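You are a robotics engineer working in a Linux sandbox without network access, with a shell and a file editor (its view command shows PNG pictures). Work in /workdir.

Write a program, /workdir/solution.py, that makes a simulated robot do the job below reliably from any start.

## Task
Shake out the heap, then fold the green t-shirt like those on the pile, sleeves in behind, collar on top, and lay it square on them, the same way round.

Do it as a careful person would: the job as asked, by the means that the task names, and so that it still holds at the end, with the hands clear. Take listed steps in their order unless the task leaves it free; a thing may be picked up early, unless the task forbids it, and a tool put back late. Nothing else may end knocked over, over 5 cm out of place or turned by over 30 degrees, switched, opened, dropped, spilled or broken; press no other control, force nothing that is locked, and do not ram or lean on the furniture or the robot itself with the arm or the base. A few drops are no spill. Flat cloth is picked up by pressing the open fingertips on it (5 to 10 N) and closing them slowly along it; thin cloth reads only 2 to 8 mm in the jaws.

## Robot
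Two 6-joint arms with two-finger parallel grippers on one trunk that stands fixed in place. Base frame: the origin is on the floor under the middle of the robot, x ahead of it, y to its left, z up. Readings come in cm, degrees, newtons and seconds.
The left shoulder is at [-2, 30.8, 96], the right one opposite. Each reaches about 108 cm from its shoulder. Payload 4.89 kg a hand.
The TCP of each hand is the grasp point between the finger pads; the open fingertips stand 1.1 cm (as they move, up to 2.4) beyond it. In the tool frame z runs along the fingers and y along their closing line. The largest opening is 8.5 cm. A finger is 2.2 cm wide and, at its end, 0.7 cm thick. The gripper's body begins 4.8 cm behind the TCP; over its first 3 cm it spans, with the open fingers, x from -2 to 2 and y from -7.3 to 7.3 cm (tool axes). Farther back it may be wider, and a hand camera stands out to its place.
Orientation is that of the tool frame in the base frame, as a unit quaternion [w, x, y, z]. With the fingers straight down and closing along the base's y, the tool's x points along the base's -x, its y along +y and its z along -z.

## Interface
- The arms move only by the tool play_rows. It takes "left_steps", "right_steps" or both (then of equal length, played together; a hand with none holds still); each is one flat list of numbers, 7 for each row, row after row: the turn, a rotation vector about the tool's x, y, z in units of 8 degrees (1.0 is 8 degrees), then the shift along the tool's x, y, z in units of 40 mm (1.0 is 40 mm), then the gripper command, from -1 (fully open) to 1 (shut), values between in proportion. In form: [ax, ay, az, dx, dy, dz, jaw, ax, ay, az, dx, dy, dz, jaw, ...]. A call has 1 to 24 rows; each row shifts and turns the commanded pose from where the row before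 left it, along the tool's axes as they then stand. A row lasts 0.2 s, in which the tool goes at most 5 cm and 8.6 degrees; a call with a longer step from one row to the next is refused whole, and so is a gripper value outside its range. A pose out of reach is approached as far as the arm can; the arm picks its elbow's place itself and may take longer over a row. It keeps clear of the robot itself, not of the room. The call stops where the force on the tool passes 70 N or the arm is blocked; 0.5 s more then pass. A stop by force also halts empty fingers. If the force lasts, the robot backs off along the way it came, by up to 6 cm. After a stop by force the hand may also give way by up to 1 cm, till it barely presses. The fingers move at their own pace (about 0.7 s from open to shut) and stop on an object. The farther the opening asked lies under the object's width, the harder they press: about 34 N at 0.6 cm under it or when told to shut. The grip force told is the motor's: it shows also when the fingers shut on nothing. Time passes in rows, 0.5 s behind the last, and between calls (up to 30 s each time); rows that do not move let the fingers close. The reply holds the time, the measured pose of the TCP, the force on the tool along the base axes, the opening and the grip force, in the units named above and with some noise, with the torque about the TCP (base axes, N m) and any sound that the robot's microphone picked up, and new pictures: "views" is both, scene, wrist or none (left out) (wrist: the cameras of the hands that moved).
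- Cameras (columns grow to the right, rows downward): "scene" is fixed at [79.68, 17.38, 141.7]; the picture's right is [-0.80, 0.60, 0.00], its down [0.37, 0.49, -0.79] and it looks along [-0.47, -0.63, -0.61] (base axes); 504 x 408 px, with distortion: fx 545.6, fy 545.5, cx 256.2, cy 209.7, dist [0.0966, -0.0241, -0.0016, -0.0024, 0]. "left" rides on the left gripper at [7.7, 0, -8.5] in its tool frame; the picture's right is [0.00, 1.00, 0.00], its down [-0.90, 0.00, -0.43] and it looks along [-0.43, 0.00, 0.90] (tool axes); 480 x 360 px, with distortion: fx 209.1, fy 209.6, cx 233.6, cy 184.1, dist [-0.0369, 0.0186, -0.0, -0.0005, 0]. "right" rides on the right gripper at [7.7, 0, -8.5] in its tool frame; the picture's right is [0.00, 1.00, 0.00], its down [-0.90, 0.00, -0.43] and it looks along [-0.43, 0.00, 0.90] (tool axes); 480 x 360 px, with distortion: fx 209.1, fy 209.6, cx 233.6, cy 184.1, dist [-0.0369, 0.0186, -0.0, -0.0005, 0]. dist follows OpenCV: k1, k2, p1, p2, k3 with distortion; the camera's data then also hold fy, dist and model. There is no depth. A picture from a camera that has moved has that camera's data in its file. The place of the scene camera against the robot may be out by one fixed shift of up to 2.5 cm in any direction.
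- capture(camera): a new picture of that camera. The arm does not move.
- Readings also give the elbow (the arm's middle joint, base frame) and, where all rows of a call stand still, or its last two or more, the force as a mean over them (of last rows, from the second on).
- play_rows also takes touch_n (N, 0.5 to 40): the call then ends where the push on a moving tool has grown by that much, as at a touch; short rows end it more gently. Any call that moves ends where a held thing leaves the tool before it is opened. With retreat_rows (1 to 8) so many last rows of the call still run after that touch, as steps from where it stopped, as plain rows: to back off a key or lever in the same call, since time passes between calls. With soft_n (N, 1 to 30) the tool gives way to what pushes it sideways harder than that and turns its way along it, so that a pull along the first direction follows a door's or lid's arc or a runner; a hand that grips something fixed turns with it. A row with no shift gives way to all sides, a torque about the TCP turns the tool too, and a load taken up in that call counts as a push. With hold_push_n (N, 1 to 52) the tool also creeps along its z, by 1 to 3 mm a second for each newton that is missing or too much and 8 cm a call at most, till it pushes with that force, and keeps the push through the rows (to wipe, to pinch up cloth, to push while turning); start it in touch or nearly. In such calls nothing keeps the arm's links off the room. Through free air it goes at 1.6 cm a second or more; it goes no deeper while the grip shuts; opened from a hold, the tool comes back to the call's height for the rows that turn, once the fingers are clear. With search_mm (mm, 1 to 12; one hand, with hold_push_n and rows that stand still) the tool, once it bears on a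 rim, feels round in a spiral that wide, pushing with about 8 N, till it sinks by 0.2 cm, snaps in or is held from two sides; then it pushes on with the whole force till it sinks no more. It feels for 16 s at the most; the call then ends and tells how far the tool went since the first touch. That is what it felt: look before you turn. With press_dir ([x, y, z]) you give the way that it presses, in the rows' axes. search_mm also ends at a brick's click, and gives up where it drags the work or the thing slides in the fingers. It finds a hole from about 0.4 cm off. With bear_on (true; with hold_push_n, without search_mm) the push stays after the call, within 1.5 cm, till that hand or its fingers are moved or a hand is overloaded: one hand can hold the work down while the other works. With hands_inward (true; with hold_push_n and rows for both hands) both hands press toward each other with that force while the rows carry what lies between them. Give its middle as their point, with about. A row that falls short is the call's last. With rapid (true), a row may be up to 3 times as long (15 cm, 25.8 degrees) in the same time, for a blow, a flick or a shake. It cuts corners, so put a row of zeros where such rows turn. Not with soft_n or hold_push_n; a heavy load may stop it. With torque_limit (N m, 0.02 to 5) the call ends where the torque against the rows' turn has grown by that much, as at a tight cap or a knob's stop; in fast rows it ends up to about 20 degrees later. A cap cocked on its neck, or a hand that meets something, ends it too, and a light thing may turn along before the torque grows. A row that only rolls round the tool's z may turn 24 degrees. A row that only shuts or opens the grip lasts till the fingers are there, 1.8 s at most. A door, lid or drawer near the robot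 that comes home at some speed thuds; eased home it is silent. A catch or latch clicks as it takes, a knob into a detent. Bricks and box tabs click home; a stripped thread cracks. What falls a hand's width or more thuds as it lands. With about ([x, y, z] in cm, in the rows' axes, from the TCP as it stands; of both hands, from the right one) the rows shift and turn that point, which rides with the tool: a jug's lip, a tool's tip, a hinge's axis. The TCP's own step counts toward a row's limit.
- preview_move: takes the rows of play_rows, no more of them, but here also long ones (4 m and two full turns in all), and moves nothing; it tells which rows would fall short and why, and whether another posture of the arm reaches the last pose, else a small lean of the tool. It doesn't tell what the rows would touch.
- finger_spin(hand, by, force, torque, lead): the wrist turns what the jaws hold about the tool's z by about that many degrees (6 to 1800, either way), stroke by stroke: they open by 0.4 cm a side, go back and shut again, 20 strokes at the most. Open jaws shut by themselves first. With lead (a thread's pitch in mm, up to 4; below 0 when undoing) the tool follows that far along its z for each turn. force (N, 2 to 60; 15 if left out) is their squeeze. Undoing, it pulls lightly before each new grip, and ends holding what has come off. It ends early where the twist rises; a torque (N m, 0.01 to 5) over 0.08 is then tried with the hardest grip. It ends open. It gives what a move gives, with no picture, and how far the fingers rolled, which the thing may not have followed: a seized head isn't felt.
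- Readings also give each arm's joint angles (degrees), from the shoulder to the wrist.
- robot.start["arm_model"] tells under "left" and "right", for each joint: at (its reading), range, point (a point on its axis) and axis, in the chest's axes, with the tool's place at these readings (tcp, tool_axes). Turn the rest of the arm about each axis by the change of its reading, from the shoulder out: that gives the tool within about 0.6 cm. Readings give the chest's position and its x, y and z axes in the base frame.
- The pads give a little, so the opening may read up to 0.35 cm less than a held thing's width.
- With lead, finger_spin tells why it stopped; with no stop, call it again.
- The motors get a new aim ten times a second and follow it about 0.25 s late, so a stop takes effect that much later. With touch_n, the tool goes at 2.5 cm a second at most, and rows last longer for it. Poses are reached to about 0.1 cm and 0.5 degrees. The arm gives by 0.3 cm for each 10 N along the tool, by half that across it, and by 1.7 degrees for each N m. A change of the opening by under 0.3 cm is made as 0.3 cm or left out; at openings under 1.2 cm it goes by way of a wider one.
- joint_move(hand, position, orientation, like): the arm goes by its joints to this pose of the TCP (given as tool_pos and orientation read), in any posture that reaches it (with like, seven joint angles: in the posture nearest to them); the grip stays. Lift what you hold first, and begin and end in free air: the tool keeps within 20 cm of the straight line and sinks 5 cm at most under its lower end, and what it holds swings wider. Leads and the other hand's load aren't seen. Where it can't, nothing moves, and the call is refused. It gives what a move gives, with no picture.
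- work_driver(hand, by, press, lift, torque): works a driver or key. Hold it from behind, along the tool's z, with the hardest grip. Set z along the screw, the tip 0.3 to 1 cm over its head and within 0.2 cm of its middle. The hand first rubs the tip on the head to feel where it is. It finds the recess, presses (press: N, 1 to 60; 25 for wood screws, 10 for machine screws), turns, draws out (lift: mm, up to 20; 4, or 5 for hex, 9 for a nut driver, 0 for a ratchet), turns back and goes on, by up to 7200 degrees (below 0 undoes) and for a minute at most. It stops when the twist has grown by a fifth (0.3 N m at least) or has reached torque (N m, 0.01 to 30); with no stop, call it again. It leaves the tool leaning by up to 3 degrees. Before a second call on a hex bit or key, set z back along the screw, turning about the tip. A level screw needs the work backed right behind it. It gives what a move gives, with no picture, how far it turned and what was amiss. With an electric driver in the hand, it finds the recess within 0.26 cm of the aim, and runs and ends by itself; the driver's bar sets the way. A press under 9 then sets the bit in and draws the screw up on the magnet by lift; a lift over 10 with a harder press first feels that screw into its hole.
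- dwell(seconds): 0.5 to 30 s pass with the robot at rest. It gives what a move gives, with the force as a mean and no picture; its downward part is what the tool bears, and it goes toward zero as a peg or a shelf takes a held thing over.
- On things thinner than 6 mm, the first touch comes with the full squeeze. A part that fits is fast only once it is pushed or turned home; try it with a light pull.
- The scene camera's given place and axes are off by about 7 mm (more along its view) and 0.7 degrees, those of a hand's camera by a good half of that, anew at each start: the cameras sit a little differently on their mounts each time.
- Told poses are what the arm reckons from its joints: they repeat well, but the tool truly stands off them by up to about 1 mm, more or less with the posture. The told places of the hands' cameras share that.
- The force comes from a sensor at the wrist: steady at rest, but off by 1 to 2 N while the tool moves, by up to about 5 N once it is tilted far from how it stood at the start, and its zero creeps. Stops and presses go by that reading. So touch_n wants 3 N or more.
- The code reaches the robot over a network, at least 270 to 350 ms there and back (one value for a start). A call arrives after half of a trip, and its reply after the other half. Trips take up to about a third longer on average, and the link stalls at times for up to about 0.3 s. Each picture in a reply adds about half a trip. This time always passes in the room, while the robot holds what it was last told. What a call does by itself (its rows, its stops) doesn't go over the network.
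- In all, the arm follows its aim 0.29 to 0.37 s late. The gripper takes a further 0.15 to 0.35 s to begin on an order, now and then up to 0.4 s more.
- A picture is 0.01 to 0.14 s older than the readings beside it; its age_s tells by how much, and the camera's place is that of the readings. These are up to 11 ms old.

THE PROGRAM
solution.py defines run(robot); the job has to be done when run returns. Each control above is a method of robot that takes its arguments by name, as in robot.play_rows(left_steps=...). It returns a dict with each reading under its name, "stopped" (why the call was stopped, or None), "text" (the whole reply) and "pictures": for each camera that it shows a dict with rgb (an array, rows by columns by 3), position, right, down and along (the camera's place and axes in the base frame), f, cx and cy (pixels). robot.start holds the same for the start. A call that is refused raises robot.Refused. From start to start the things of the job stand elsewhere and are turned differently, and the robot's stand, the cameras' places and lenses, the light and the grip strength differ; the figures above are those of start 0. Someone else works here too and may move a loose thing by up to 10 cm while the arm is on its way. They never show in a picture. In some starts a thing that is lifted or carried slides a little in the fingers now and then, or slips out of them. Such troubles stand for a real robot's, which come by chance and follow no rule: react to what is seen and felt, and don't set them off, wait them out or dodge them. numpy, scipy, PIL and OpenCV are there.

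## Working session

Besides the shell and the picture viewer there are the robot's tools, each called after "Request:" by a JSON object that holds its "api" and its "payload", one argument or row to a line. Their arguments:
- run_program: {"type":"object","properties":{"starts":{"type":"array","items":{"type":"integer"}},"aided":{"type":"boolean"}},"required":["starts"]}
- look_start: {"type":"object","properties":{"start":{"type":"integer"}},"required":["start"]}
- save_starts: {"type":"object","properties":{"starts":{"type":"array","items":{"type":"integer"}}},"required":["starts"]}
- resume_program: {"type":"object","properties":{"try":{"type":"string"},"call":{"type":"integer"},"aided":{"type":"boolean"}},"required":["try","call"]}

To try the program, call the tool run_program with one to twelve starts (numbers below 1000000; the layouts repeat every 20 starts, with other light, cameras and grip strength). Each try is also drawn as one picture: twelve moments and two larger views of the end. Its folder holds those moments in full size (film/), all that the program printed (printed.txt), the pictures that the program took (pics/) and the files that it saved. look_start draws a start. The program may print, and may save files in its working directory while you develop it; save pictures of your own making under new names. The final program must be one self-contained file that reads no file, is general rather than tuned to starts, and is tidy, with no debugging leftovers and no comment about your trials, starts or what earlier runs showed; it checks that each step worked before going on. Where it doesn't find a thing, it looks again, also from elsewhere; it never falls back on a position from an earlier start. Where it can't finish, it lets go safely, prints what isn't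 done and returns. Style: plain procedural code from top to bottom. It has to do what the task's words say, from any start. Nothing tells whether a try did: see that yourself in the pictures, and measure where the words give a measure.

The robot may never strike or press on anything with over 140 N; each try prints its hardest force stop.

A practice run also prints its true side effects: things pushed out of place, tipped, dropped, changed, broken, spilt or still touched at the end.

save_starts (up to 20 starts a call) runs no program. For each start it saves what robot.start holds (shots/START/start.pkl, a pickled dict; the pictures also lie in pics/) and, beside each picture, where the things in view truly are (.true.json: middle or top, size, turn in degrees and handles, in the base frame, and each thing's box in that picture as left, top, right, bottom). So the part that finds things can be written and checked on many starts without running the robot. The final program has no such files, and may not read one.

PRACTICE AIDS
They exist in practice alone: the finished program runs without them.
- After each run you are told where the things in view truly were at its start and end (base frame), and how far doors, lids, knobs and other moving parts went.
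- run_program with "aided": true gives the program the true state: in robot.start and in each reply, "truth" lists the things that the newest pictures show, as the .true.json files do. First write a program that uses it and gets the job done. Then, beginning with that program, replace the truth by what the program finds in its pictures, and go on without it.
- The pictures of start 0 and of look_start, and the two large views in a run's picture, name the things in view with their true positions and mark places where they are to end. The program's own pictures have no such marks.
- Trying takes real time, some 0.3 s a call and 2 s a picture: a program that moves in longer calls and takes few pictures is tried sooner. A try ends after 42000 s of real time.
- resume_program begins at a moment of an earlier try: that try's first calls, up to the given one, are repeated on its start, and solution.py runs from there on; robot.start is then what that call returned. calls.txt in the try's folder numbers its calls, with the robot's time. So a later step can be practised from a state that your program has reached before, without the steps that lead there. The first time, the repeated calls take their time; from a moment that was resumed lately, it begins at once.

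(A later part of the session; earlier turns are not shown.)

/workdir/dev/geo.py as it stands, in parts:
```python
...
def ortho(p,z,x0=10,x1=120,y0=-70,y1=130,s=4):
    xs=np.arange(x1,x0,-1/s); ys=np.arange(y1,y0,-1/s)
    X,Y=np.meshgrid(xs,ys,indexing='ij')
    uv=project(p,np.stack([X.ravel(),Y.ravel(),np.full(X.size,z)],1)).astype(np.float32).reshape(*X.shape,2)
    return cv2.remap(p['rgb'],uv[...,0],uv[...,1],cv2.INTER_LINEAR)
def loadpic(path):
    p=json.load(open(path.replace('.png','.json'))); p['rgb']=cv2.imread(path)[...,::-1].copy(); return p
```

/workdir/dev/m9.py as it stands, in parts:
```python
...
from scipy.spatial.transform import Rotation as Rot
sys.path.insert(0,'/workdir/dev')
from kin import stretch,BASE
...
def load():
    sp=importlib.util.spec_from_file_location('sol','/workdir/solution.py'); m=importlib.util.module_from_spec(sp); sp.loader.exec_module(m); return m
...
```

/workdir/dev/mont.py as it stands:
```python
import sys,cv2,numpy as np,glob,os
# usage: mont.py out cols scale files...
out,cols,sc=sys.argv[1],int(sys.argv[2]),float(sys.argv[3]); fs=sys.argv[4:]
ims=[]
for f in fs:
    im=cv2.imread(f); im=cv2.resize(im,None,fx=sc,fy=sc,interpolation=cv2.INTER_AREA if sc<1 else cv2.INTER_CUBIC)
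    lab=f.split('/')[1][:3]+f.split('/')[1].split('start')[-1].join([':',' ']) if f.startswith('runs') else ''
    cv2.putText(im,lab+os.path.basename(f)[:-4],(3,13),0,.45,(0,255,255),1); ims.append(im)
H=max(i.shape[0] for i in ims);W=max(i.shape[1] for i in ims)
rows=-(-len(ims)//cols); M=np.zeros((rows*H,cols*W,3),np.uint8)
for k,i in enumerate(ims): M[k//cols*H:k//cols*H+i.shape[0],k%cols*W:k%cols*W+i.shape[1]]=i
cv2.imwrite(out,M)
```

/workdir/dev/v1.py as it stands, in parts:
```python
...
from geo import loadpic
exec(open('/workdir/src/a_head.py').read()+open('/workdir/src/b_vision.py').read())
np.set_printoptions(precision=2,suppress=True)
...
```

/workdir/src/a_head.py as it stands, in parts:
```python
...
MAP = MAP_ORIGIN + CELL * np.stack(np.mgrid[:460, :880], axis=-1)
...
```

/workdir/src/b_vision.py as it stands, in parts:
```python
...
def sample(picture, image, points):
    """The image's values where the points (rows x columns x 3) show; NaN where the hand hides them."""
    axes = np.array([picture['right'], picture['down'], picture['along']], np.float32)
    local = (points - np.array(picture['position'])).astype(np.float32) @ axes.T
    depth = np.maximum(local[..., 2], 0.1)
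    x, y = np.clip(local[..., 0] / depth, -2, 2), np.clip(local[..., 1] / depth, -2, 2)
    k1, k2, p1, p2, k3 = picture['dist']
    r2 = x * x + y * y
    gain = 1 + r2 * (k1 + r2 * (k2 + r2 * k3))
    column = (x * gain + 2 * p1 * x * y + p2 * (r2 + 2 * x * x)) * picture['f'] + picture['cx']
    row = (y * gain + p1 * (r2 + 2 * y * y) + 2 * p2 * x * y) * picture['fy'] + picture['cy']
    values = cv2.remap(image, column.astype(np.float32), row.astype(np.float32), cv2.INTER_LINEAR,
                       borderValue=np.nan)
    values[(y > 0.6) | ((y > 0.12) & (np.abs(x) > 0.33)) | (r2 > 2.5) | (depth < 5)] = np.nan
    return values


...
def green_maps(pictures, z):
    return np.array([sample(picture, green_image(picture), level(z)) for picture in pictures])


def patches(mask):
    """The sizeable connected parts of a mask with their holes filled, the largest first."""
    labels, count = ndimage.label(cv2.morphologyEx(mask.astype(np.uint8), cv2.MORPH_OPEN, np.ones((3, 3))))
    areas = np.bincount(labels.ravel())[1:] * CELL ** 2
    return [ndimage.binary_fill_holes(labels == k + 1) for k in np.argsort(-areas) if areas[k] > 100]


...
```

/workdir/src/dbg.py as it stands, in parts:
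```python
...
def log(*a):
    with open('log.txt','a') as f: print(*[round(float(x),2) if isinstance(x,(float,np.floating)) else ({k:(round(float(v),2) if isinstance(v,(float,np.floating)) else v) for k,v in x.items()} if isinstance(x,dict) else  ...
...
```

View /workdir/view/b.jpg

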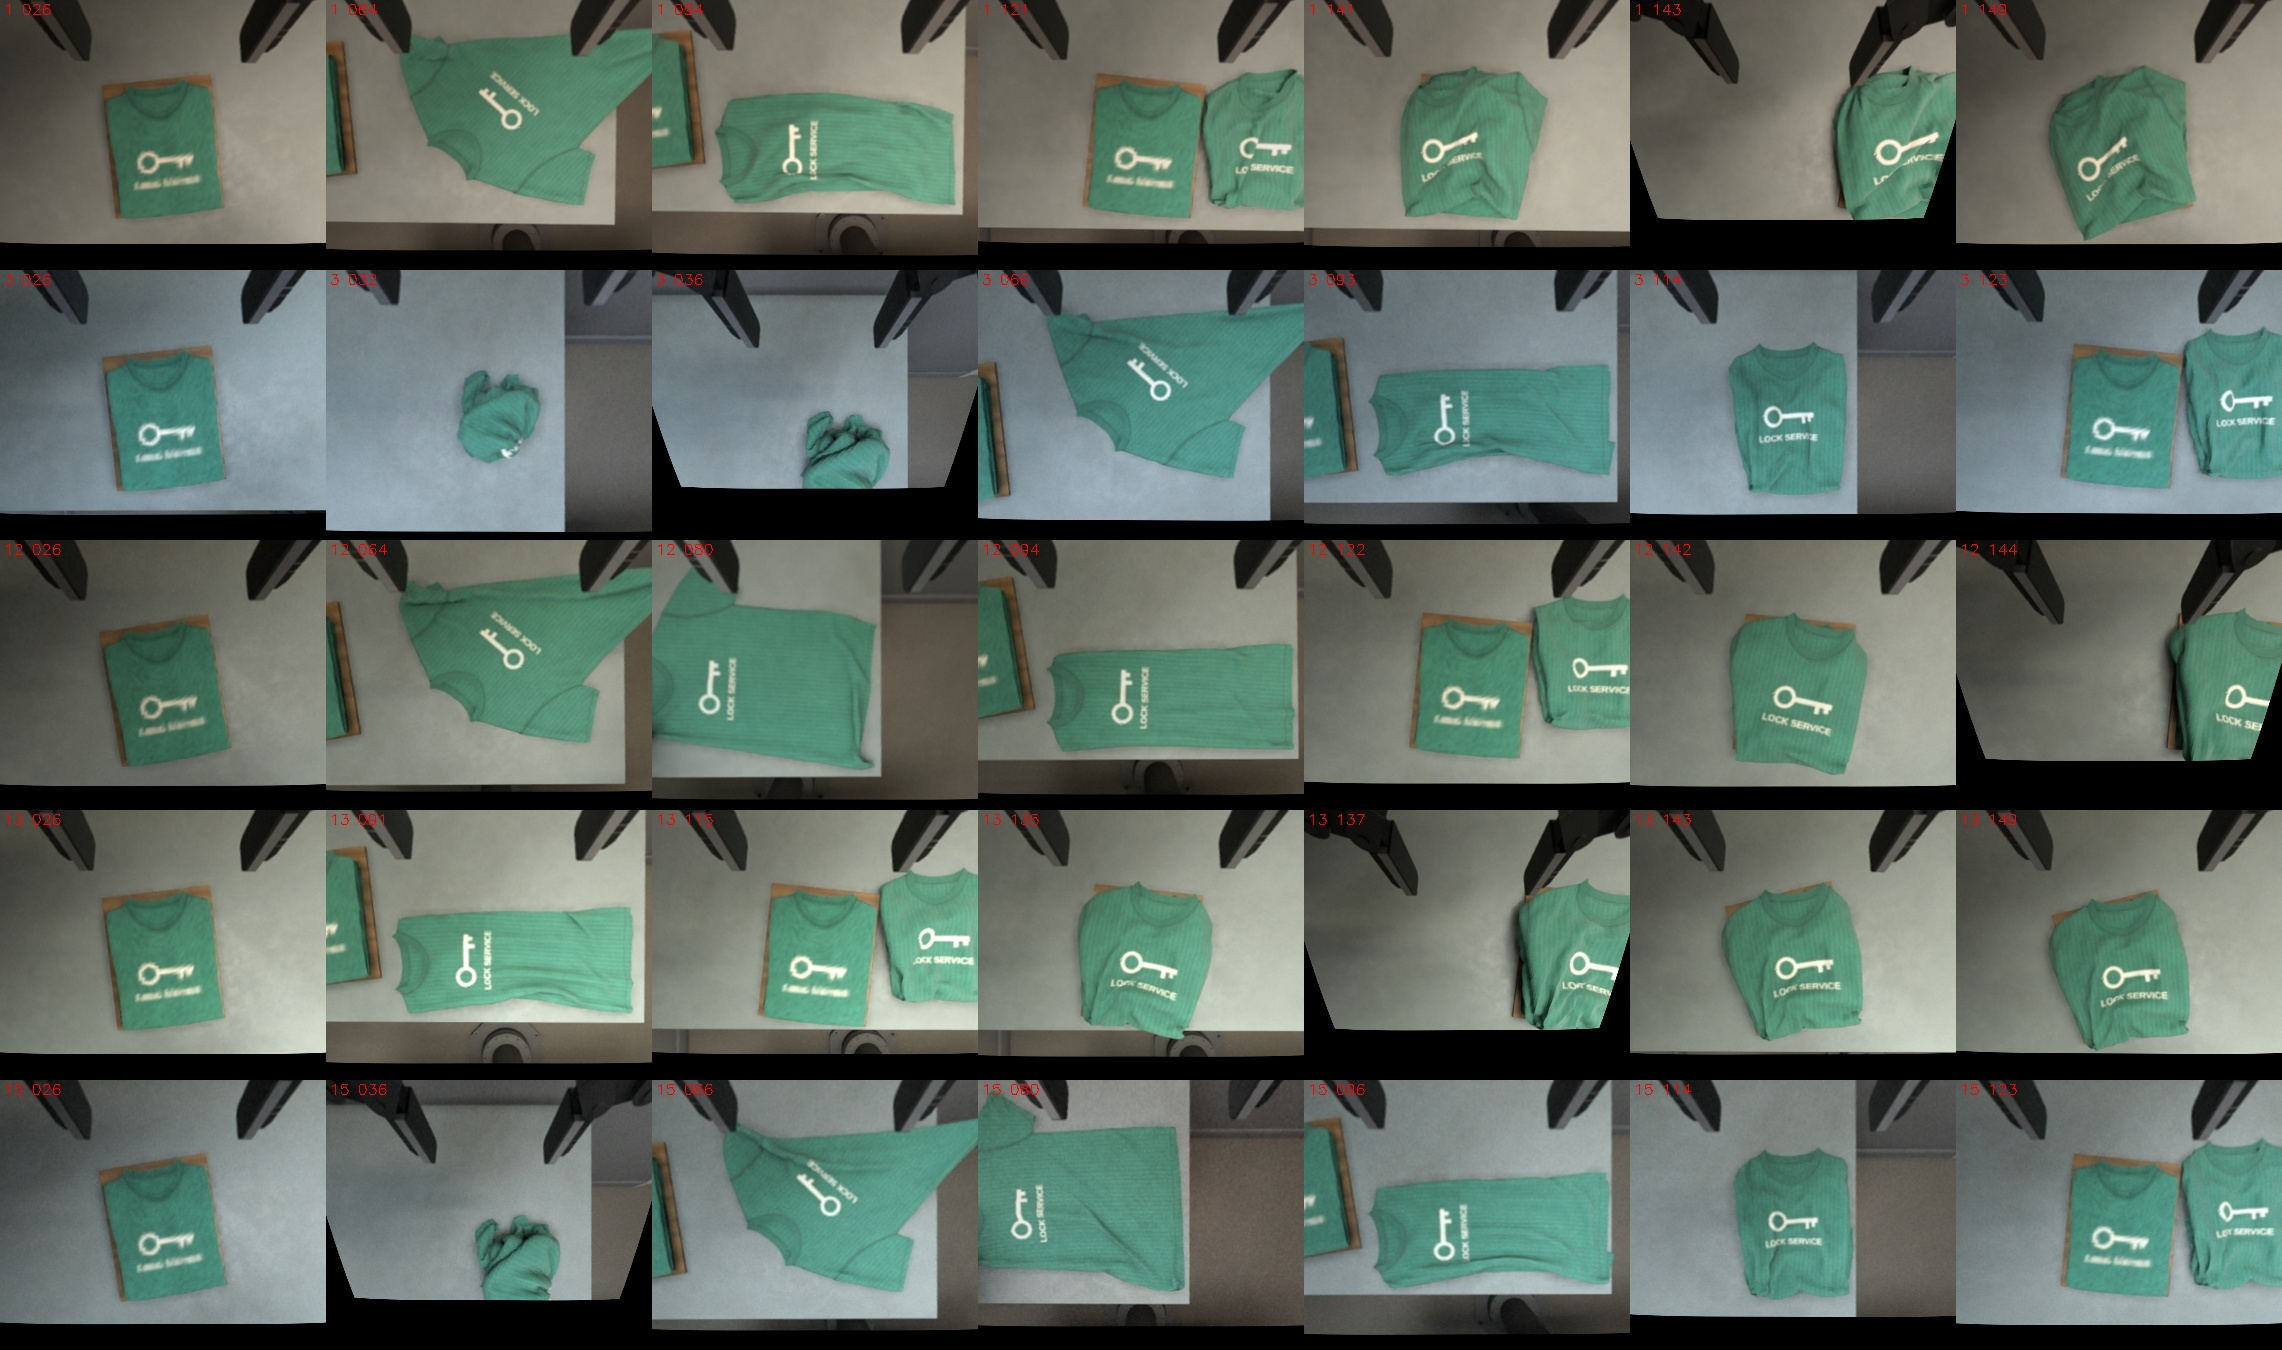

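View /workdir/view/a.jpg

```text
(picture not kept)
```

```bash
cd /workdir && ls runs/013_start3/pics | grep png | tr '\n' ' '; ls runs/013_start15/pics | grep png | tr '\n' ' '; ls runs/013_start3/film; cut -c1-260 runs/013_start3/log.txt | tail -32
```

```text
000_left.png 000_right.png 000_scene.png 002_left.png 003_right.png 006_left.png 007_right.png 009_left.png 012_left.png 019_left.png 026_left.png 032_left.png 036_left.png 048_right.png 050_right.png 053_right.png 066_left.png 079_right.png 093_left.png 106_scene.png 114_left.png 123_left.png 133_scene.png 141_left.png 143_left.png 149_left.png 000_left.png 000_right.png 000_scene.png 002_left.png 003_right.png 006_left.png 007_right.png 009_left.png 012_left.png 018_left.png 026_left.png 031_right.png 036_left.png 048_right.png 050_right.png 053_right.png 066_left.png 080_right.png 096_left.png 106_scene.png 114_left.png 123_left.png 130_scene.png 138_left.png 140_left.png 146_left.png 00_0s.png
01_17s.png
02_43s.png
03_70s.png
04_93s.png
05_119s.png
06_145s.png
07_184s.png
08_216s.png
09_246s.png
10_291s.png
11_336s.png
   T diag own [[82.0, -13.3, 82.7], [55.0, 20.5, 74.2], [84.6, 63.2, 74.4], [37.9, 13.7, 74.2]] neck [51.7, 48.2, 74.2] open 0.65 top 85.0 corners [[37.8, 11.2, 74.2], [82.0, -13.3, 82.7], [86.6, 62.0, 74.4], [55.1, 55.3, 74.2]]
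DIAG [52.4  48.37] 136.15 1 1.0 48.67 [0.7  0.17]
pinched t 127.9 | l [44.84, 35.73, 76.64] F[1.1, -0.5, 6.2] gap 0.36 g 19.8 | r [81.82, -11.75, 84.0] F[0.0, 0.3, -0.5] gap 0.26 g 19.4
side hold t 132.8 | l [70.08, 64.34, 130.68] F[-0.4, 0.2, -0.3] gap 0.36 g 19.9 | r [70.07, 3.57, 139.27] F[-1.4, 0.8, 0.9] gap 0.26 g 20.5
out 53
   T flat own [[31.2, 1.9, 74.2], [76.5, 4.0, 74.2], [89.4, 56.8, 74.3], [54.9, 49.2, 74.1]] neck [52.6, 68.5, 74.2] open 0.81 top 76.2 corners [[31.2, 1.9, 74.2], [76.4, 3.5, 75.2], [91.1, 55.0, 74.4], [44.6, 70.1, 74.2]]
FLAT A 41.01 64.35 hem_y 3.75 edges 32.5 76.5 44.0 B [40.2   5.75]
pinched t 161.8 | l [41.01, 64.36, 76.92] F[0.0, 0.1, 1.7] gap 0.36 g 20.0 | r [40.23, 5.7, 76.65] F[0.3, 1.8, 6.9] gap 0.36 g 20.3
   T strip own [[40.6, 0.7, 74.2], [57.0, 3.4, 74.2], [40.5, 54.8, 74.1], [49.5, 54.9, 74.5]] neck [44.9, 68.2, 74.2] open 0.51 top 78.8 corners [[31.7, 65.1, 75.3], [31.6, 3.3, 74.4], [62.5, 3.5, 74.2], [59.5, 67.9, 74.4]]
STRIP {'middle': array([48.61, 35.71]), 'angle': 91.43, 'size': array([65.63, 25.82]), 'fullness': 0.97} widths [np.float64(28.5), np.float64(27.0), np.float64(25.0), np.float64(24.0), np.float64(25.5), np.float64(28.5), np.float64(30.2)] line [49.25 28.82] pr
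slack t 198.0 | l [38.95, 28.37, 77.26] F[0.5, -1.4, 6.5] gap 0.76 g 14.6 | r [59.45, 29.01, 76.85] F[0.5, 0.4, 6.8] gap 0.69 g 11.5
slack t 202.5 | l [38.95, 28.37, 77.26] F[0.6, -1.2, 6.8] gap 0.76 g 14.4 | r [59.44, 28.98, 76.98] F[0.2, 0.2, 1.1] gap 0.63 g 11.8
pinched t 206.4 | l [38.95, 28.37, 77.26] F[0.3, -1.3, 6.8] gap 0.76 g 14.3 | r [59.49, 29.0, 76.95] F[-0.4, -0.1, 1.9] gap 0.63 g 12.0
over t 218.3 | l [83.0, 27.88, 120.07] F[0.0, 0.2, -0.2] gap 0.53 g 20.3 | r [83.01, 7.55, 119.96] F[-1.4, 0.1, 0.6] gap 0.53 g 20.1
   T over own [[81.9, 28.1, 90.7], [83.1, 11.5, 93.7], [84.0, 15.5, 87.8], [83.7, 23.2, 86.1]] neck [86.5, 19.0, 79.3] open 0.08 top 119.9 corners [[78.3, 11.5, 94.5], [89.7, 4.3, 82.6], [93.3, 29.4, 81.9], [79.0, 33.9, 94.6]]
laid t 227.3 | l [42.13, 27.93, 77.75] F[1.6, -0.2, 6.0] gap 0.49 g 19.4 | r [42.14, 7.61, 77.54] F[0.8, 0.3, 1.9] gap 0.49 g 19.5
   T package own [[62.8, 29.4, 74.1], [63.3, 8.7, 74.5], [66.0, 15.7, 74.1], [68.5, 23.1, 74.1]] neck [80.1, 20.2, 74.2] open 0.35 top 78.5 corners [[41.3, 30.8, 75.5], [41.1, 5.4, 74.7], [78.7, 4.3, 75.0], [77.9, 34.7, 74.4]]
PACKAGE {'middle': array([60.26, 19.07]), 'angle': 2.99, 'size': array([40.58, 31.02]), 'fullness': 0.95, 'print': array([-0.8 ,  0.84])} 42.64
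PUSH from [48.84 91.11] 7.75 to [56.   53.07] -6 expected [55.98 53.16]
pushed t 256.1 | l [56.36, 69.73, 75.6] F[-1.5, 6.6, 0.2] gap 8.51 g 0.0 | r [48.11, -34.99, 115.94] F[0.1, 0.2, -0.3] gap 2.48 g 0.0
  pile {'middle': array([56.11, 52.82]), 'angle': -4.69, 'size': array([34.78, 27.8 ]), 'fullness': 0.99} ([56.6, 52.7, 77.8], -5.0)
slack t 275.4 | l [43.64, 31.04, 76.75] F[0.6, 0.7, 5.4] gap 0.63 g 6.7 | r [44.86, 5.24, 77.03] F[0.6, 1.5, 5.2] gap 0.79 g 15.9
pinched t 280.4 | l [43.6, 31.0, 76.86] F[0.1, 0.1, 0.4] gap 0.49 g 19.6 | r [44.87, 5.24, 77.03] F[0.4, 1.5, 5.4] gap 0.79 g 15.8
over t 291.0 | l [77.73, 63.86, 121.23] F[-0.1, 0.4, -0.5] gap 0.49 g 20.1 | r [75.5, 38.03, 121.03] F[-1.2, -0.4, 0.7] gap 0.76 g 14.9
   T over own [[79.0, 60.4, 98.8], [77.4, 44.2, 103.0], [79.5, 46.9, 96.1], [80.1, 56.4, 90.7]] neck [84.2, 45.8, 87.0] open 0.09 top 124.0 corners [[76.4, 63.8, 115.2], [75.5, 38.7, 121.8], [83.1, 34.3, 92.1], [82.7, 66.0, 92.9]]
laid t 299.0 | l [40.44, 66.92, 82.12] F[0.6, 0.2, 0.2] gap 0.49 g 19.5 | r [38.49, 41.42, 82.49] F[4.1, -0.4, 7.6] gap 0.73 g 14.6
   T stacked own [[61.6, 63.4, 79.0], [56.1, 43.0, 79.7], [65.0, 47.0, 80.1], [71.3, 58.5, 78.9]] neck [75.4, 47.2, 77.4] open 0.36 top 84.1 corners [[36.4, 41.9, 80.1], [69.7, 33.7, 75.4], [75.1, 67.2, 77.7], [38.8, 66.6, 80.2]]
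STACK {'middle': array([56.22, 53.36]), 'angle': -4.88, 'size': array([37.31, 31.12]), 'fullness': 0.96} rel [0.07 0.54] print [-0.51 -0.54] 43.74
PUSH from [56.11 52.82] -4.69 to [49.22 79.93] 13.08 expected [49.24 79.83]
pushed t 326.8 | l [58.23, 65.09, 75.6] F[3.4, -5.5, -0.1] gap 8.51 g 0.1 | r [48.24, -34.99, 115.95] F[0.2, 0.4, -0.1] gap 2.51 g 0.0
  pile {'middle': array([48.81, 80.43]), 'angle': 15.11, 'size': array([39.26, 32.89]), 'fullness': 0.96} ([49.2, 80.0, 77.8], 15.0)
home True
```

View /workdir/runs/013_start3/film.png

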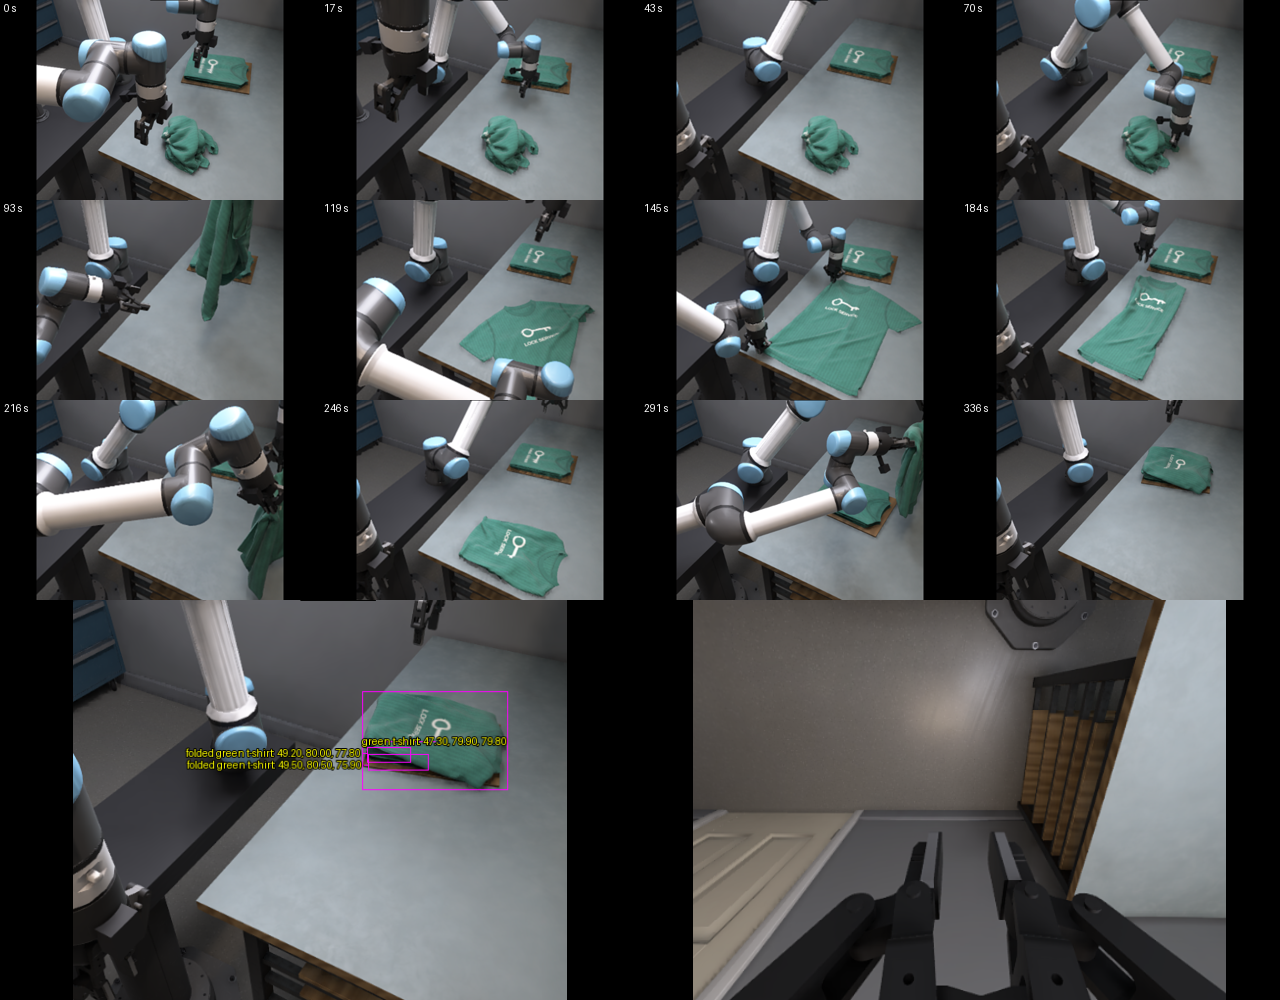

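```bash
cd /workdir && cat > dev/zoom.py <<'E'
import sys,glob,os; sys.path.insert(0,'/workdir/dev')
from geo import *
exec(open('/workdir/src/a_head.py').read()+open('/workdir/src/b_vision.py').read())
# usage: zoom.py cols half z files... : rectified view around the green patch nearest the picture's middle, 5 cm ticks
cols,half=int(sys.argv[1]),float(sys.argv[2]); ims=[]
for a in sys.argv[3:]:
    f,z=(a.split(':')+['75.5'])[:2]; z=float(z); p=loadpic(f)
    o=np.array(p['position']); c=(o+np.array(p['along'])*(z-o[2])/p['along'][2])[:2]
    P=patches(green_maps([p],z)[0]>.5)
    if P: c=min((MAP[m].mean(0) for m in P),key=lambda q:np.linalg.norm(q-c))
    s=230/half; im=ortho(p,z,x0=c[0]-half,x1=c[0]+half,y0=c[1]-half,y1=c[1]+half,s=s)[...,::-1].copy()[:456,:456]
    for i in np.arange(-40,41,5):
        for j in np.arange(-40,41,5): cv2.circle(im,(int((half+i)*s),int((half+j)*s)),1,(0,0,255),-1)
    cv2.putText(im,f.split('/')[1][:3]+' s'+f.split('start')[1].split('/')[0]+' '+os.path.basename(f)[:3],(3,14),0,.5,(0,255,255),1); ims.append(im)
while len(ims)%cols: ims.append(ims[0]*0)
cv2.imwrite('/workdir/view/a.jpg',np.vstack([np.hstack(ims[i:i+cols]) for i in range(0,len(ims),cols)]),[1,90])
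E
R=runs/013_start; python3 dev/zoom.py 4 26 ${R}3/pics/026_left.png:77.5 ${R}3/pics/114_left.png ${R}3/pics/141_left.png:80 ${R}11/pics/112_left.png ${R}15/pics/114_left.png ${R}15/pics/138_left.png:80 ${R}12/pics/142_left.png:80 ${R}13/pics/135_left.png:80; cp view/a.jpg view/b.jpg;  python3 dev/mont.py view/a.jpg 4 1 ${R}3/pics/106_scene.png ${R}3/pics/133_scene.png ${R}15/pics/106_scene.png ${R}15/pics/130_scene.png ${R}12/pics/1*_scene.png ${R}12/film/11*
```

```text
(no output)
```

View /workdir/view/b.jpg

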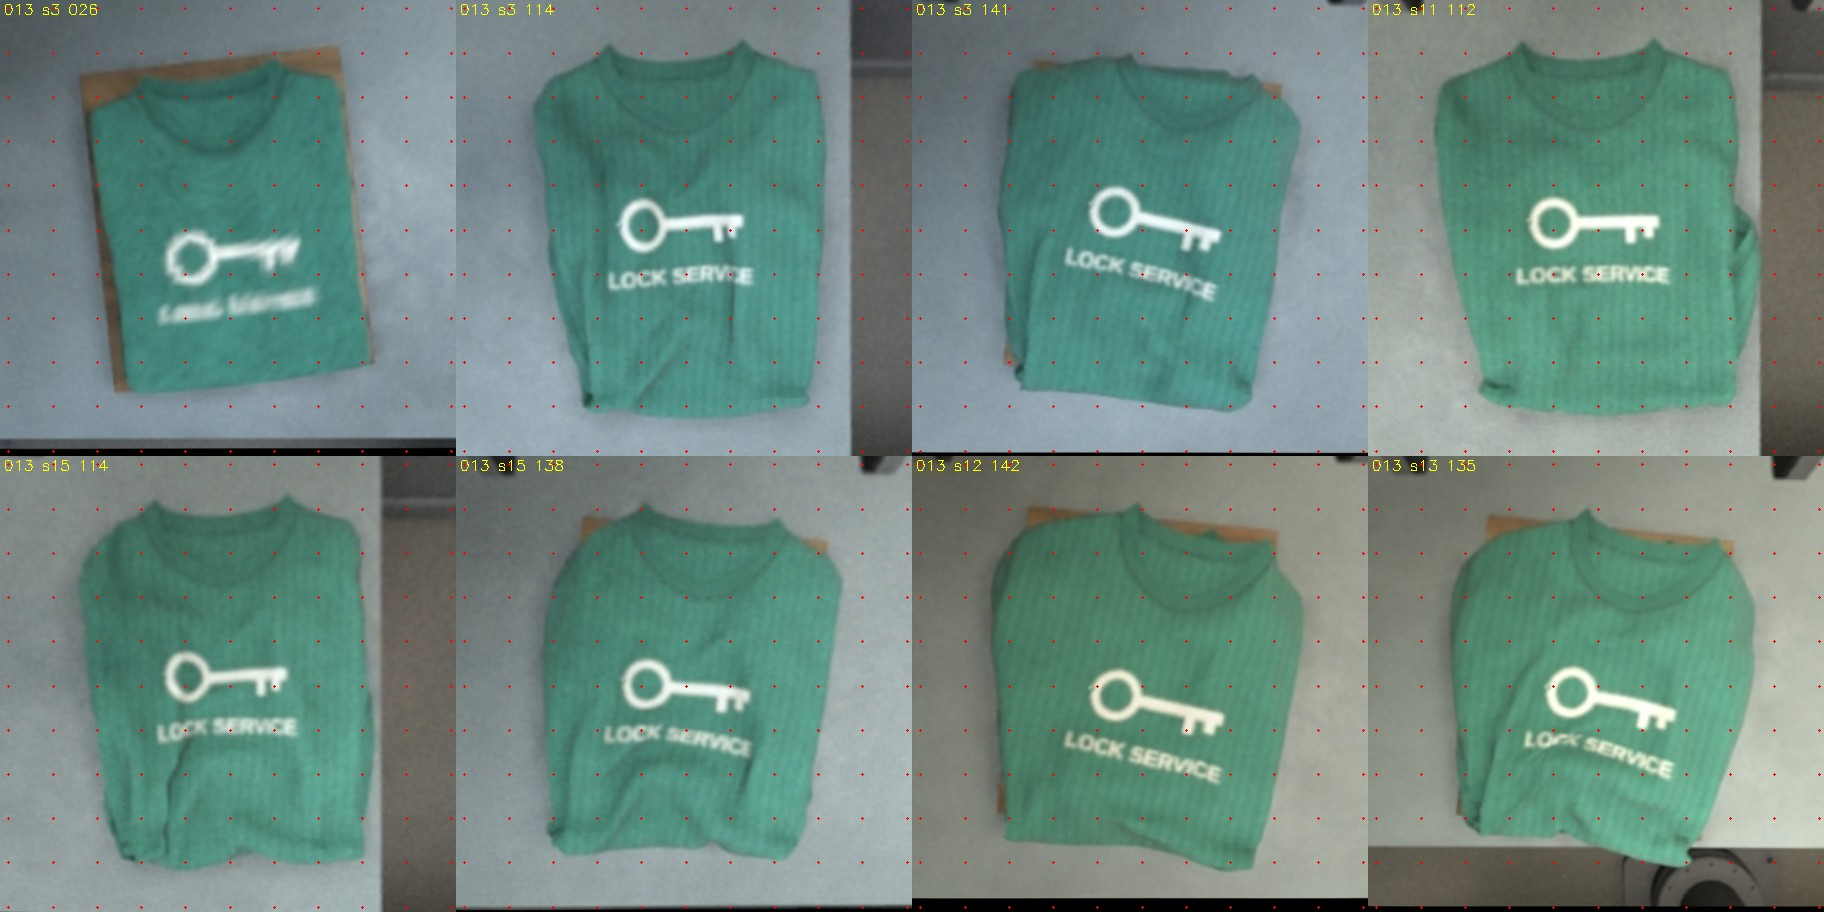

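View /workdir/view/a.jpg

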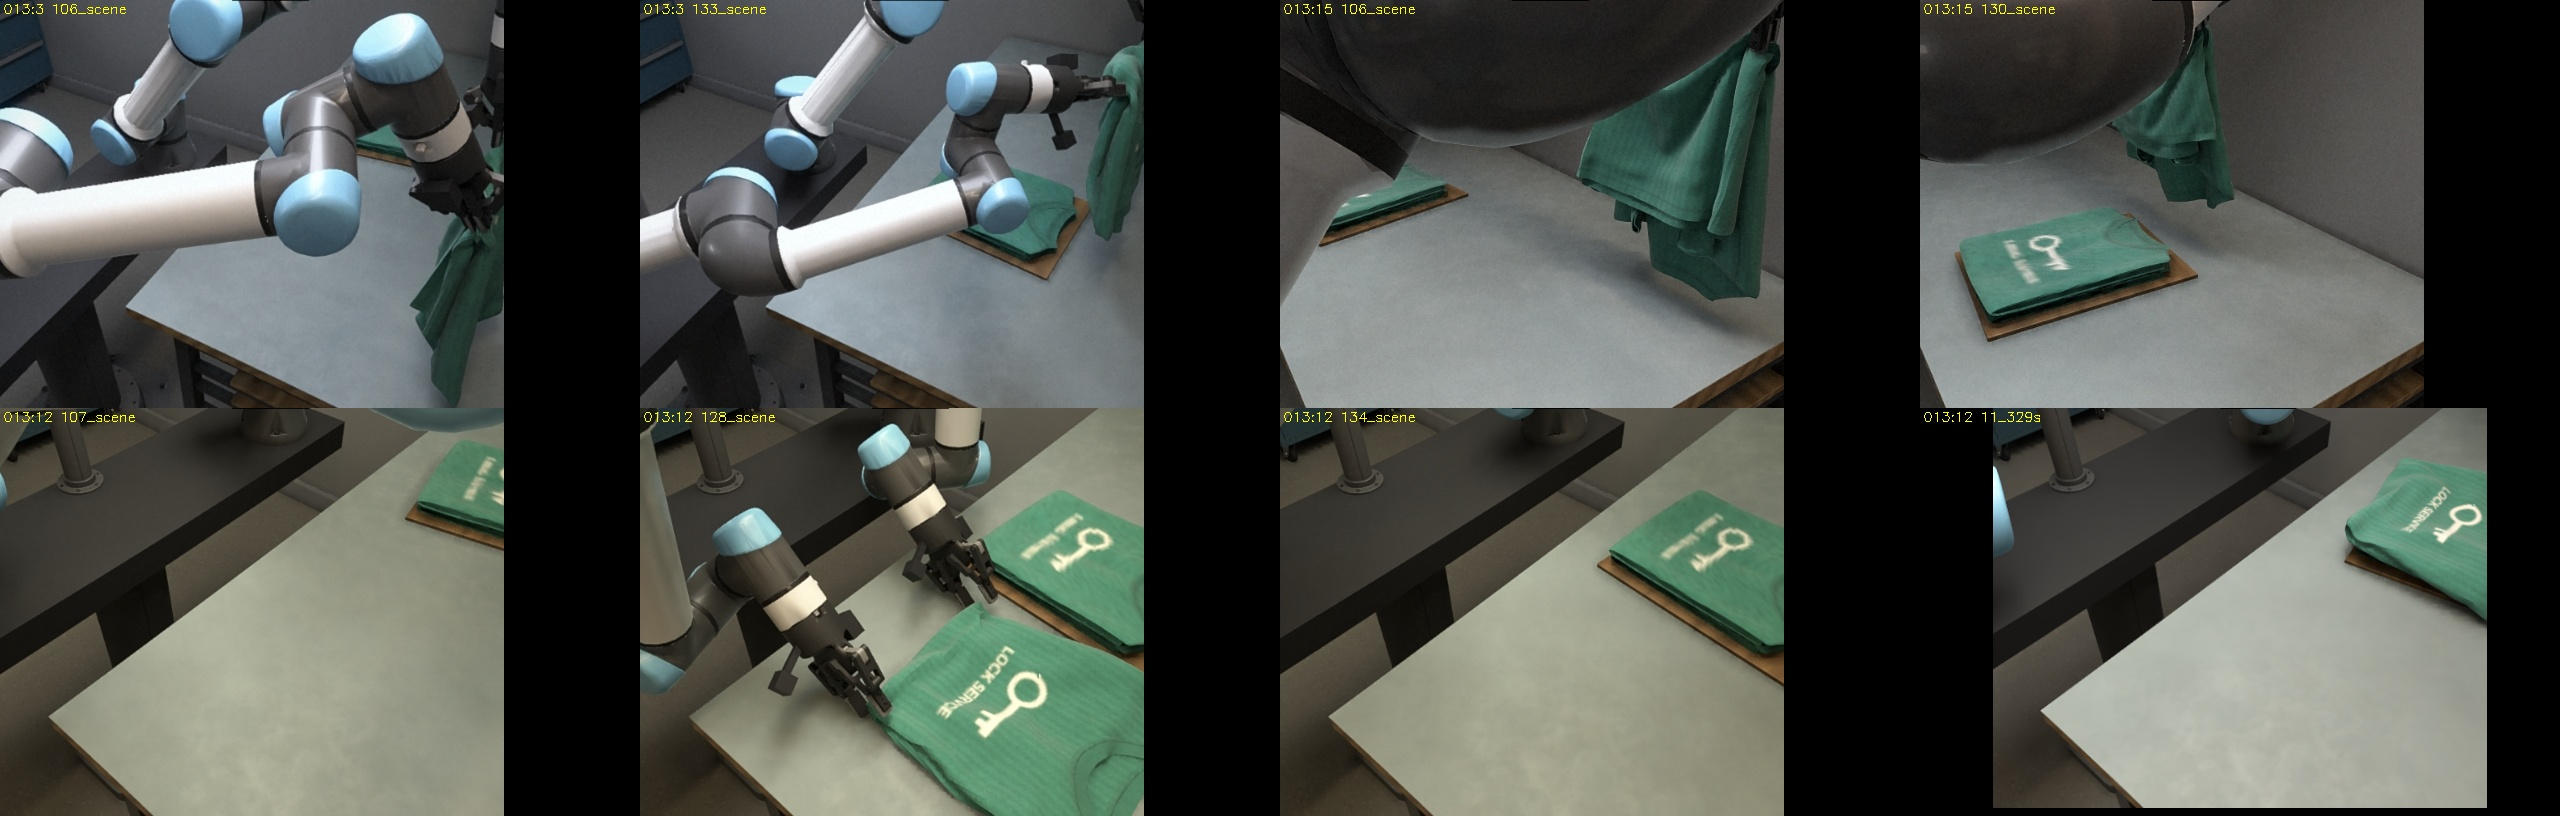

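```bash
cd /workdir && grep -h "short" runs/013_*/log.txt | cut -c1-120 | head -20; echo; grep -A3 -E "^PUSH" runs/013_start13/log.txt runs/013_start19/log.txt runs/013_start14/log.txt runs/013_start11/log.txt -h | grep -E "PUSH|pushed|pile" | cut -c1-200; tail -3 runs/013_start14/log.txt | cut -c1-250; tail -12 runs/013_start14/calls.txt | cut -c1-200; python3 - <<'E'
import glob,re,numpy as np
d=[]
for f in glob.glob('/workdir/runs/*/log.txt'):
    for l in open(f):
        m=re.search(r'own (\[\[.*?\]\])',l)
        if m:
            c=np.array(eval(m[1])); d.append(np.linalg.norm(c[0]-c[1]))
print(np.round(sorted(d)[-25:],1))
import pickle
s=pickle.load(open('/workdir/shots/0/start.pkl','rb'))
print([(j.get('range')) for j in s['arm_model']['left']['joints']] if 'joints' in s['arm_model']['left'] else s['arm_model']['left'])
E
```

```text
PUSH from [67.3  44.31] 14.41 to (np.float64(67.30313484326395), 58) 7.2 expected [67.3  57.99]
pushed t 32.6 | l [64.05, 41.04, 75.74] F[0.4, -6.6, 0.8] gap 8.53 g 0.1 | r [50.14, -23.06, 131.32] F[0.6, -0.3, -0.8] gap 8.53 g 0.1
  pile {'middle': array([66.98, 58.03]), 'angle': 7.94, 'size': array([34.85, 27.92]), 'fullness': 0.98} ([67.5, 58.2, 77.8], 8.0)
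PUSH from [66.98 58.03] 7.94 to [58.46 30.79] -6 expected [58.48 30.86]
pushed t 233.3 | l [67.46, 46.47, 75.72] F[1.0, 6.7, 1.2] gap 8.53 g 0.1 | r [47.85, -45.74, 116.11] F[0.6, 0.6, -0.7] gap 2.48 g 0.1
  pile {'middle': array([58.91, 30.27]), 'angle': -5.36, 'size': array([34.78, 27.86]), 'fullness': 0.99} ([59.5, 30.4, 77.8], -5.0)
PUSH from [58.91 30.27] -5.36 to [67.3  44.31] 14.41 expected [64.9  44.05]
pushed t 297.5 | l [66.98, 27.63, 75.77] F[-1.5, -6.9, -0.2] gap 8.53 g 0.3 | r [47.8, -45.75, 116.28] F[0.9, 0.3, -1.7] gap 2.48 g 0.0
  pile {'middle': array([64.36, 43.79]), 'angle': 14.5, 'size': array([38.75, 34.63]), 'fullness': 0.92} ([64.8, 44.2, 77.8], 15.0)
PUSH from [64.36 43.79] 14.5 to [67.3  44.31] 14.41 expected [67.3  44.31]
pushed t 310.4 | l [45.66, 40.62, 75.66] F[-7.1, -1.1, 0.1] gap 8.53 g 0.2 | r [47.79, -45.74, 116.29] F[0.6, -0.1, -0.9] gap 2.48 g 0.1
  pile {'middle': array([64.33, 43.82]), 'angle': 14.68, 'size': array([38.88, 34.84]), 'fullness': 0.91} ([65.0, 44.2, 77.8], 15.0)
PUSH from [64.33 43.82] 14.68 to [67.3  44.31] 14.41 expected [67.3  44.31]
pushed t 322.7 | l [45.56, 41.04, 75.65] F[-4.4, -0.3, 0.0] gap 8.53 g 0.3 | r [47.8, -45.73, 116.29] F[0.7, -0.1, -1.5] gap 2.48 g 0.0
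  pile {'middle': array([64.34, 43.83]), 'angle': 14.54, 'size': array([38.87, 34.78]), 'fullness': 0.91} ([65.0, 44.2, 77.8], 15.0)
PUSH from [64.34 43.83] 14.54 to [67.3  44.31] 14.41 expected [67.3  44.31]
pushed t 334.7 | l [45.58, 40.96, 75.62] F[-4.9, -0.4, -0.3] gap 8.47 g 0.1 | r [47.8, -45.73, 116.28] F[-0.5, 0.5, -1.2] gap 2.48 g 0.1
  pile {'middle': array([64.34, 43.76]), 'angle': 14.53, 'size': array([38.85, 34.67]), 'fullness': 0.92} ([65.0, 44.2, 77.8], 15.0)
PUSH from [43.71 64.39] 5.31 to (48, np.float64(76.1972311265264)) 2.66 expected [48.  76.2]
pushed t 34.2 | l [40.83, 59.51, 75.59] F[-1.6, -6.8, -0.3] gap 8.53 g 0.1 | r [50.14, -23.02, 131.39] F[-0.3, 0.0, -0.6] gap 8.53 g 0.0
  pile {'middle': array([47.37, 76.7 ]), 'angle': 3.7, 'size': array([34.73, 27.79]), 'fullness': 0.99} ([47.9, 76.4, 77.8], 3.0)
PUSH from [45.89 48.42] -0.8 to (48, np.float64(65.88924533917717)) -0.4 expected [48.   65.89]
pushed t 33.8 | l [46.22, 49.41, 75.72] F[0.0, -6.5, 1.6] gap 8.53 g 0.2 | r [50.06, -23.07, 131.34] F[0.1, 0.1, 0.0] gap 8.53 g 0.0
  pile {'middle': array([47.54, 65.21]), 'angle': 0.62, 'size': array([34.8 , 27.69]), 'fullness': 0.99} ([48.5, 66.0, 77.8], 0.0)
PUSH from [47.54 65.21] 0.62 to [56.   30.16] -6 expected [56.   30.18]
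pushed t 243.1 | l [53.85, 46.84, 75.82] F[0.6, 5.8, -0.5] gap 8.53 g 0.2 | r [48.14, -34.97, 115.97] F[0.9, 0.1, 0.3] gap 2.44 g 0.1
  pile {'middle': array([56.86, 15.69]), 'angle': 0.14, 'size': array([36.93, 53.85]), 'fullness': 0.85} None
PUSH from [56.86 15.69] 0.14 to [56.   30.16] -6 expected [56.   30.16]
pushed t 261.3 | l [54.42, 0.83, 75.71] F[1.0, -2.7, 8.3] gap 8.76 g 3.9 | r [48.13, -34.98, 115.97] F[-0.3, 1.0, 0.9] gap 2.44 g 0.0
PUSH from [45.08 70.21] -7.87 to (48, np.float64(86.32095510416039)) -3.94 expected [48.   86.32]
pushed t 36.0 | l [46.64, 69.93, 75.69] F[-1.0, -6.7, 1.3] gap 8.52 g 0.2 | r [50.04, -23.04, 131.31] F[-0.7, 1.3, -0.3] gap 8.52 g 0.0
  pile {'middle': array([47.63, 86.38]), 'angle': -2.94, 'size': array([34.91, 28.05]), 'fullness': 0.98} ([48.3, 86.4, 77.8], -3.0)
PUSH from [47.63 86.38] -2.94 to [56.  47.6] -6 expected [56.  47.6]
pushed t 255.7 | l [53.39, 64.41, 75.76] F[-0.7, 6.0, -0.1] gap 8.52 g 0.0 | r [47.93, -34.93, 116.03] F[-0.2, 0.6, -0.8] gap 2.52 g 0.1
  pile {'middle': array([58.72, 33.48]), 'angle': 1.48, 'size': array([39.31, 54.55]), 'fullness': 0.85} None
PUSH from [58.72 33.48] 1.48 to [56.  47.6] -6 expected [56.   47.59]
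pushed t 274.1 | l [57.51, 17.7, 75.74] F[1.0, -1.7, 4.4] gap 8.64 g 0.7 | r [47.93, -34.95, 116.03] F[-0.3, 0.7, -0.7] gap 2.52 g 0.1
  pile {'middle': array([55.49, 35.9 ]), 'angle': 4.72, 'size': array([39.52, 50.43]), 'fullness': 0.89} ([56.9, 47.1, 77.8], -5.0)
PUSH from [55.49 35.9 ] 4.72 to [56.  47.6] -6 expected [56.   47.58]
pushed t 290.0 | l [48.51, 20.7, 75.72] F[0.0, -1.2, 0.2] gap 8.52 g 0.0 | r [47.94, -34.94, 116.03] F[0.1, 0.2, -0.3] gap 2.52 g 0.0
  pile {'middle': array([57.35, 37.43]), 'angle': -15.74, 'size': array([43.09, 45.75]), 'fullness': 0.83} None
PUSH from [57.35 37.43] -15.74 to [56.  47.6] -6 expected [56.   47.59]
pushed t 307.4 | l [65.72, 21.31, 75.61] F[0.0, -0.8, 0.6] gap 8.52 g 0.2 | r [47.94, -34.93, 116.03] F[0.1, 0.4, -0.7] gap 2.52 g 0.1
  pile {'middle': array([55.16, 39.14]), 'angle': -0.67, 'size': array([40.67, 43.51]), 'fullness': 0.86} None
MISHAP the pile could not be brought within reach t 316.0 | l [62.05, 47.57, 132.24] F[0.2, 0.8, -0.4] gap 8.52 g 0.1 | r [47.95, -34.93, 116.03] F[0.4, 0.2, -0.6] gap 2.52 g 0.1
pushed t 261.3 | l [54.42, 0.83, 75.71] F[1.0, -2.7, 8.3] gap 8.76 g 3.9 | r [48.13, -34.98, 115.97] F[-0.3, 1.0, 0.9] gap 2.44 g 0.0
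MISHAP stopped in row 5 (left hand): the held thing left the tool; the commanded pose is now the measured one t 263.3 | l [54.12, -2.04, 90.32] F[0.1, 0.8, 0.4] gap 8.53 g 0.0 | r [48.15, -34.99, 115.96] F[0.4, -0.1, 0.5] gap 2.44 g 0.1
   T  own [[68.1, 10.8, 75.0], [61.9, -3.1, 74.4], [61.1, 0.8, 74.4], [65.9, 1.9, 74.1]] neck [71.1, -3.2, 74.1] open 0.23 top 80.7 corners [[39.1, -8.5, 74.8], [73.9, -3.9, 74.7], [74.2, 13.2, 75.6], [40.5, 16.1, 76.4]]
84 235.4 s play_rows
85 241.2 s play_rows
86 243.1 s play_rows
87 245.7 s play_rows
88 249.2 s play_rows
89 249.6 s capture
90 251.9 s play_rows
91 252.2 s capture
92 257.9 s play_rows
93 261.3 s play_rows
94 263.3 s play_rows
95 263.6 s capture
[42.7 42.8 43.1 43.2 43.3 43.5 43.6 43.6 43.7 43.9 43.9 44.1 44.1 44.2
 44.4 44.4 45.  45.  45.3 45.4 45.8 46.6 46.6 47.2 47.3]
{'at': [35.55, 15.14, 0.0, 75.75, 90.91, 89.99, 35.59], 'range': [[-170.0, 170.0], [-95.0, 112.0], [0.0, 0.0], [2.0, 164.0], [-66.0, 273.0], [-170.0, 170.0], [-175.0, 175.0]], 'point': [[6.0, 42.0, 0.0], [-2.02, 30.77, 0.0], [-2.02, 30.77, 0.0], [14.62, 34.98, 41.02], [46.51, 12.19, 40.41], [39.13, 1.85, 40.41], [47.27, -3.96, 30.42]], 'axis': [[0.0, 0.0, -1.0], [0.5815, 0.8136, 0.0], [0.0, 0.0, 0.0], [0.5815, 0.8136, 0.0], [-0.5815, -0.8136, 0.0], [0.8136, -0.5815, 0.0003], [-0.0002, 0.0003, 1.0]], 'slides': [False, False, False, False, False, False, False], 'tcp': [47.27, -3.97, 16.21], 'tool_axes': [[-1.0, -0.0007, -0.0002], [-0.0007, 1.0, -0.0003], [0.0002, -0.0003, -1.0]]}
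```

```bash
cd /workdir && cat dev/kin.py; grep -n -A28 "def links" dev/lib*.py | cut -c1-220 | head -60; grep -h -E "pinched|slack|air grasp" runs/013_*/log.txt | awk '{print $1}' | sort | uniq -c
```

```text
import numpy as np
BASE={'left':np.array([6.,42,96]),'right':np.array([6.,-42,96])}
def stretch(h,p,R):
    """distance shoulder -> first wrist joint, and sine of the second wrist angle"""
    a=R[:,2]; W=np.asarray(p,float)-24.2*a-BASE[h]; s=-1 if h=='left' else 1
    r=np.hypot(W[0],W[1]); th=np.arctan2(W[1],W[0])-s*np.arcsin(min(1,13.3/r))
    e=np.array([np.cos(th),np.sin(th),0]); n=np.array([-e[1],e[0],0])
    u=np.cross(a,n); sn=np.linalg.norm(u); u/=sn
    Q=W-10*u
    return np.hypot(Q@e,Q[2]),sn
dev/lib3.py:4:def links(h,p,R):
dev/lib3.py-5-    s=-1 if h=='left' else 1; a=R[:,2]; B=BASE[h]; W=p-24.2*a-B; r=max(np.hypot(W[0],W[1]),13.4)
dev/lib3.py-6-    th=np.arctan2(W[1],W[0])-s*np.arcsin(13.3/r); e=np.array([np.cos(th),np.sin(th),0]); n=np.array([-e[1],e[0],0]); up=np.array([0,0,1.])
dev/lib3.py-7-    u=np.cross(a,n); u/=np.linalg.norm(u); Q=W-10*u-s*13.3*n; d=np.linalg.norm(Q)
dev/lib3.py-8-    el=np.arctan2(Q[2],Q@e)+np.arccos(np.clip((42.5**2+d*d-39.2**2)/(85*d),-1,1)); E=42.5*(e*np.cos(el)+up*np.sin(el)); n=n*s; T=p-B
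dev/lib3.py-9-    seg=[(-10*up,2*up),(3.8*n,15.8*n),(13.8*n,E+13.8*n),(E+2.7*n,E+14.7*n),(E+.7*n,Q+.7*n),(Q-1.3*n,Q+12.7*n),(W-11*u,W+u),(W-2*a,W+17*a),(T-5*a,T+a),
dev/lib3.py-10-         (T-7*a-4.5*R[:,1],T-7*a+4.5*R[:,1]),(T-8.5*a+7.7*R[:,0],T-12*a+3*R[:,0])]
dev/lib3.py-11-    return B+np.array(seg),d
dev/lib3.py-12-def gaps(A,B,n=9):
dev/lib3.py-13-    t=np.linspace(0,1,n)[None,:,None]
dev/lib3.py-14-    P=A[:,:1]+(A[:,1:]-A[:,:1])*t
dev/lib3.py-15-    d=B[:,1]-B[:,0]; k=np.clip(((P[:,:,None]-B[:,0])*d).sum(-1)/(d*d).sum(-1),0,1)
dev/lib3.py-16-    return np.linalg.norm(P[:,:,None]-B[:,0]-k[...,None]*d,axis=-1).min(1)-RAD[:,None]-RAD[None]
dev/lib3.py-17-
dev/lib3.py-18-def clearance(a,b): return gaps(links('left',*a)[0],links('right',*b)[0]).min()
dev/lib3.py-19-def vec(deg): return np.array([np.cos(np.radians(deg)),np.sin(np.radians(deg))])
dev/lib3.py-20-def lean_of(R): return np.degrees(np.arccos(-R[2,2]))
dev/lib3.py-21-def lay_check(pc,pa,sep=24.6,PZ=78.8):
dev/lib3.py-22-    e=vec(pa); n=vec(pa+90); out=[]
dev/lib3.py-23-    for t,z in ((21,40),(0,21),(-17,4)):
dev/lib3.py-24-        P={h:way(h,pc+e*t+n*s*sep/2,PZ+z,pa+90) for h,s in (('left',1),('right',-1))}
dev/lib3.py-25-        out.append((sum(strain(h,p,R[None])[0] for h,(p,R) in P.items()),clearance(P['left'],P['right']),lean_of(P['left'][1]),lean_of(P['right'][1])))
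dev/lib3.py-26-    return np.array(out)
dev/lib3.py-27-def rot(deg): a=np.radians(deg); return np.array([[np.cos(a),-np.sin(a)],[np.sin(a),np.cos(a)]])
dev/lib3.py-28-def push_plan(c0,a0,c1,a1,slant=25):
dev/lib3.py-29-    turn=a1-a0; d=rot(-(a0+turn/2))@(c1-c0)
dev/lib3.py-30-    side=min((90,-90,180),key=lambda s:abs(wrap(ang(d)-s))-(20 if s!=180 else 0)); m=vec(side); half=15.5 if side!=180 else 19
dev/lib3.py-31-    off=np.clip(wrap(ang(d)-side),-slant,slant); u=vec(side+off); L=max(d@u if abs(off)<slant else d@m/(u@m),1)
dev/lib3.py-32-    turn=np.clip(turn,-2*L,2*L); t=vec(side+90)
     12 air
     44 pinched
     24 slack
```

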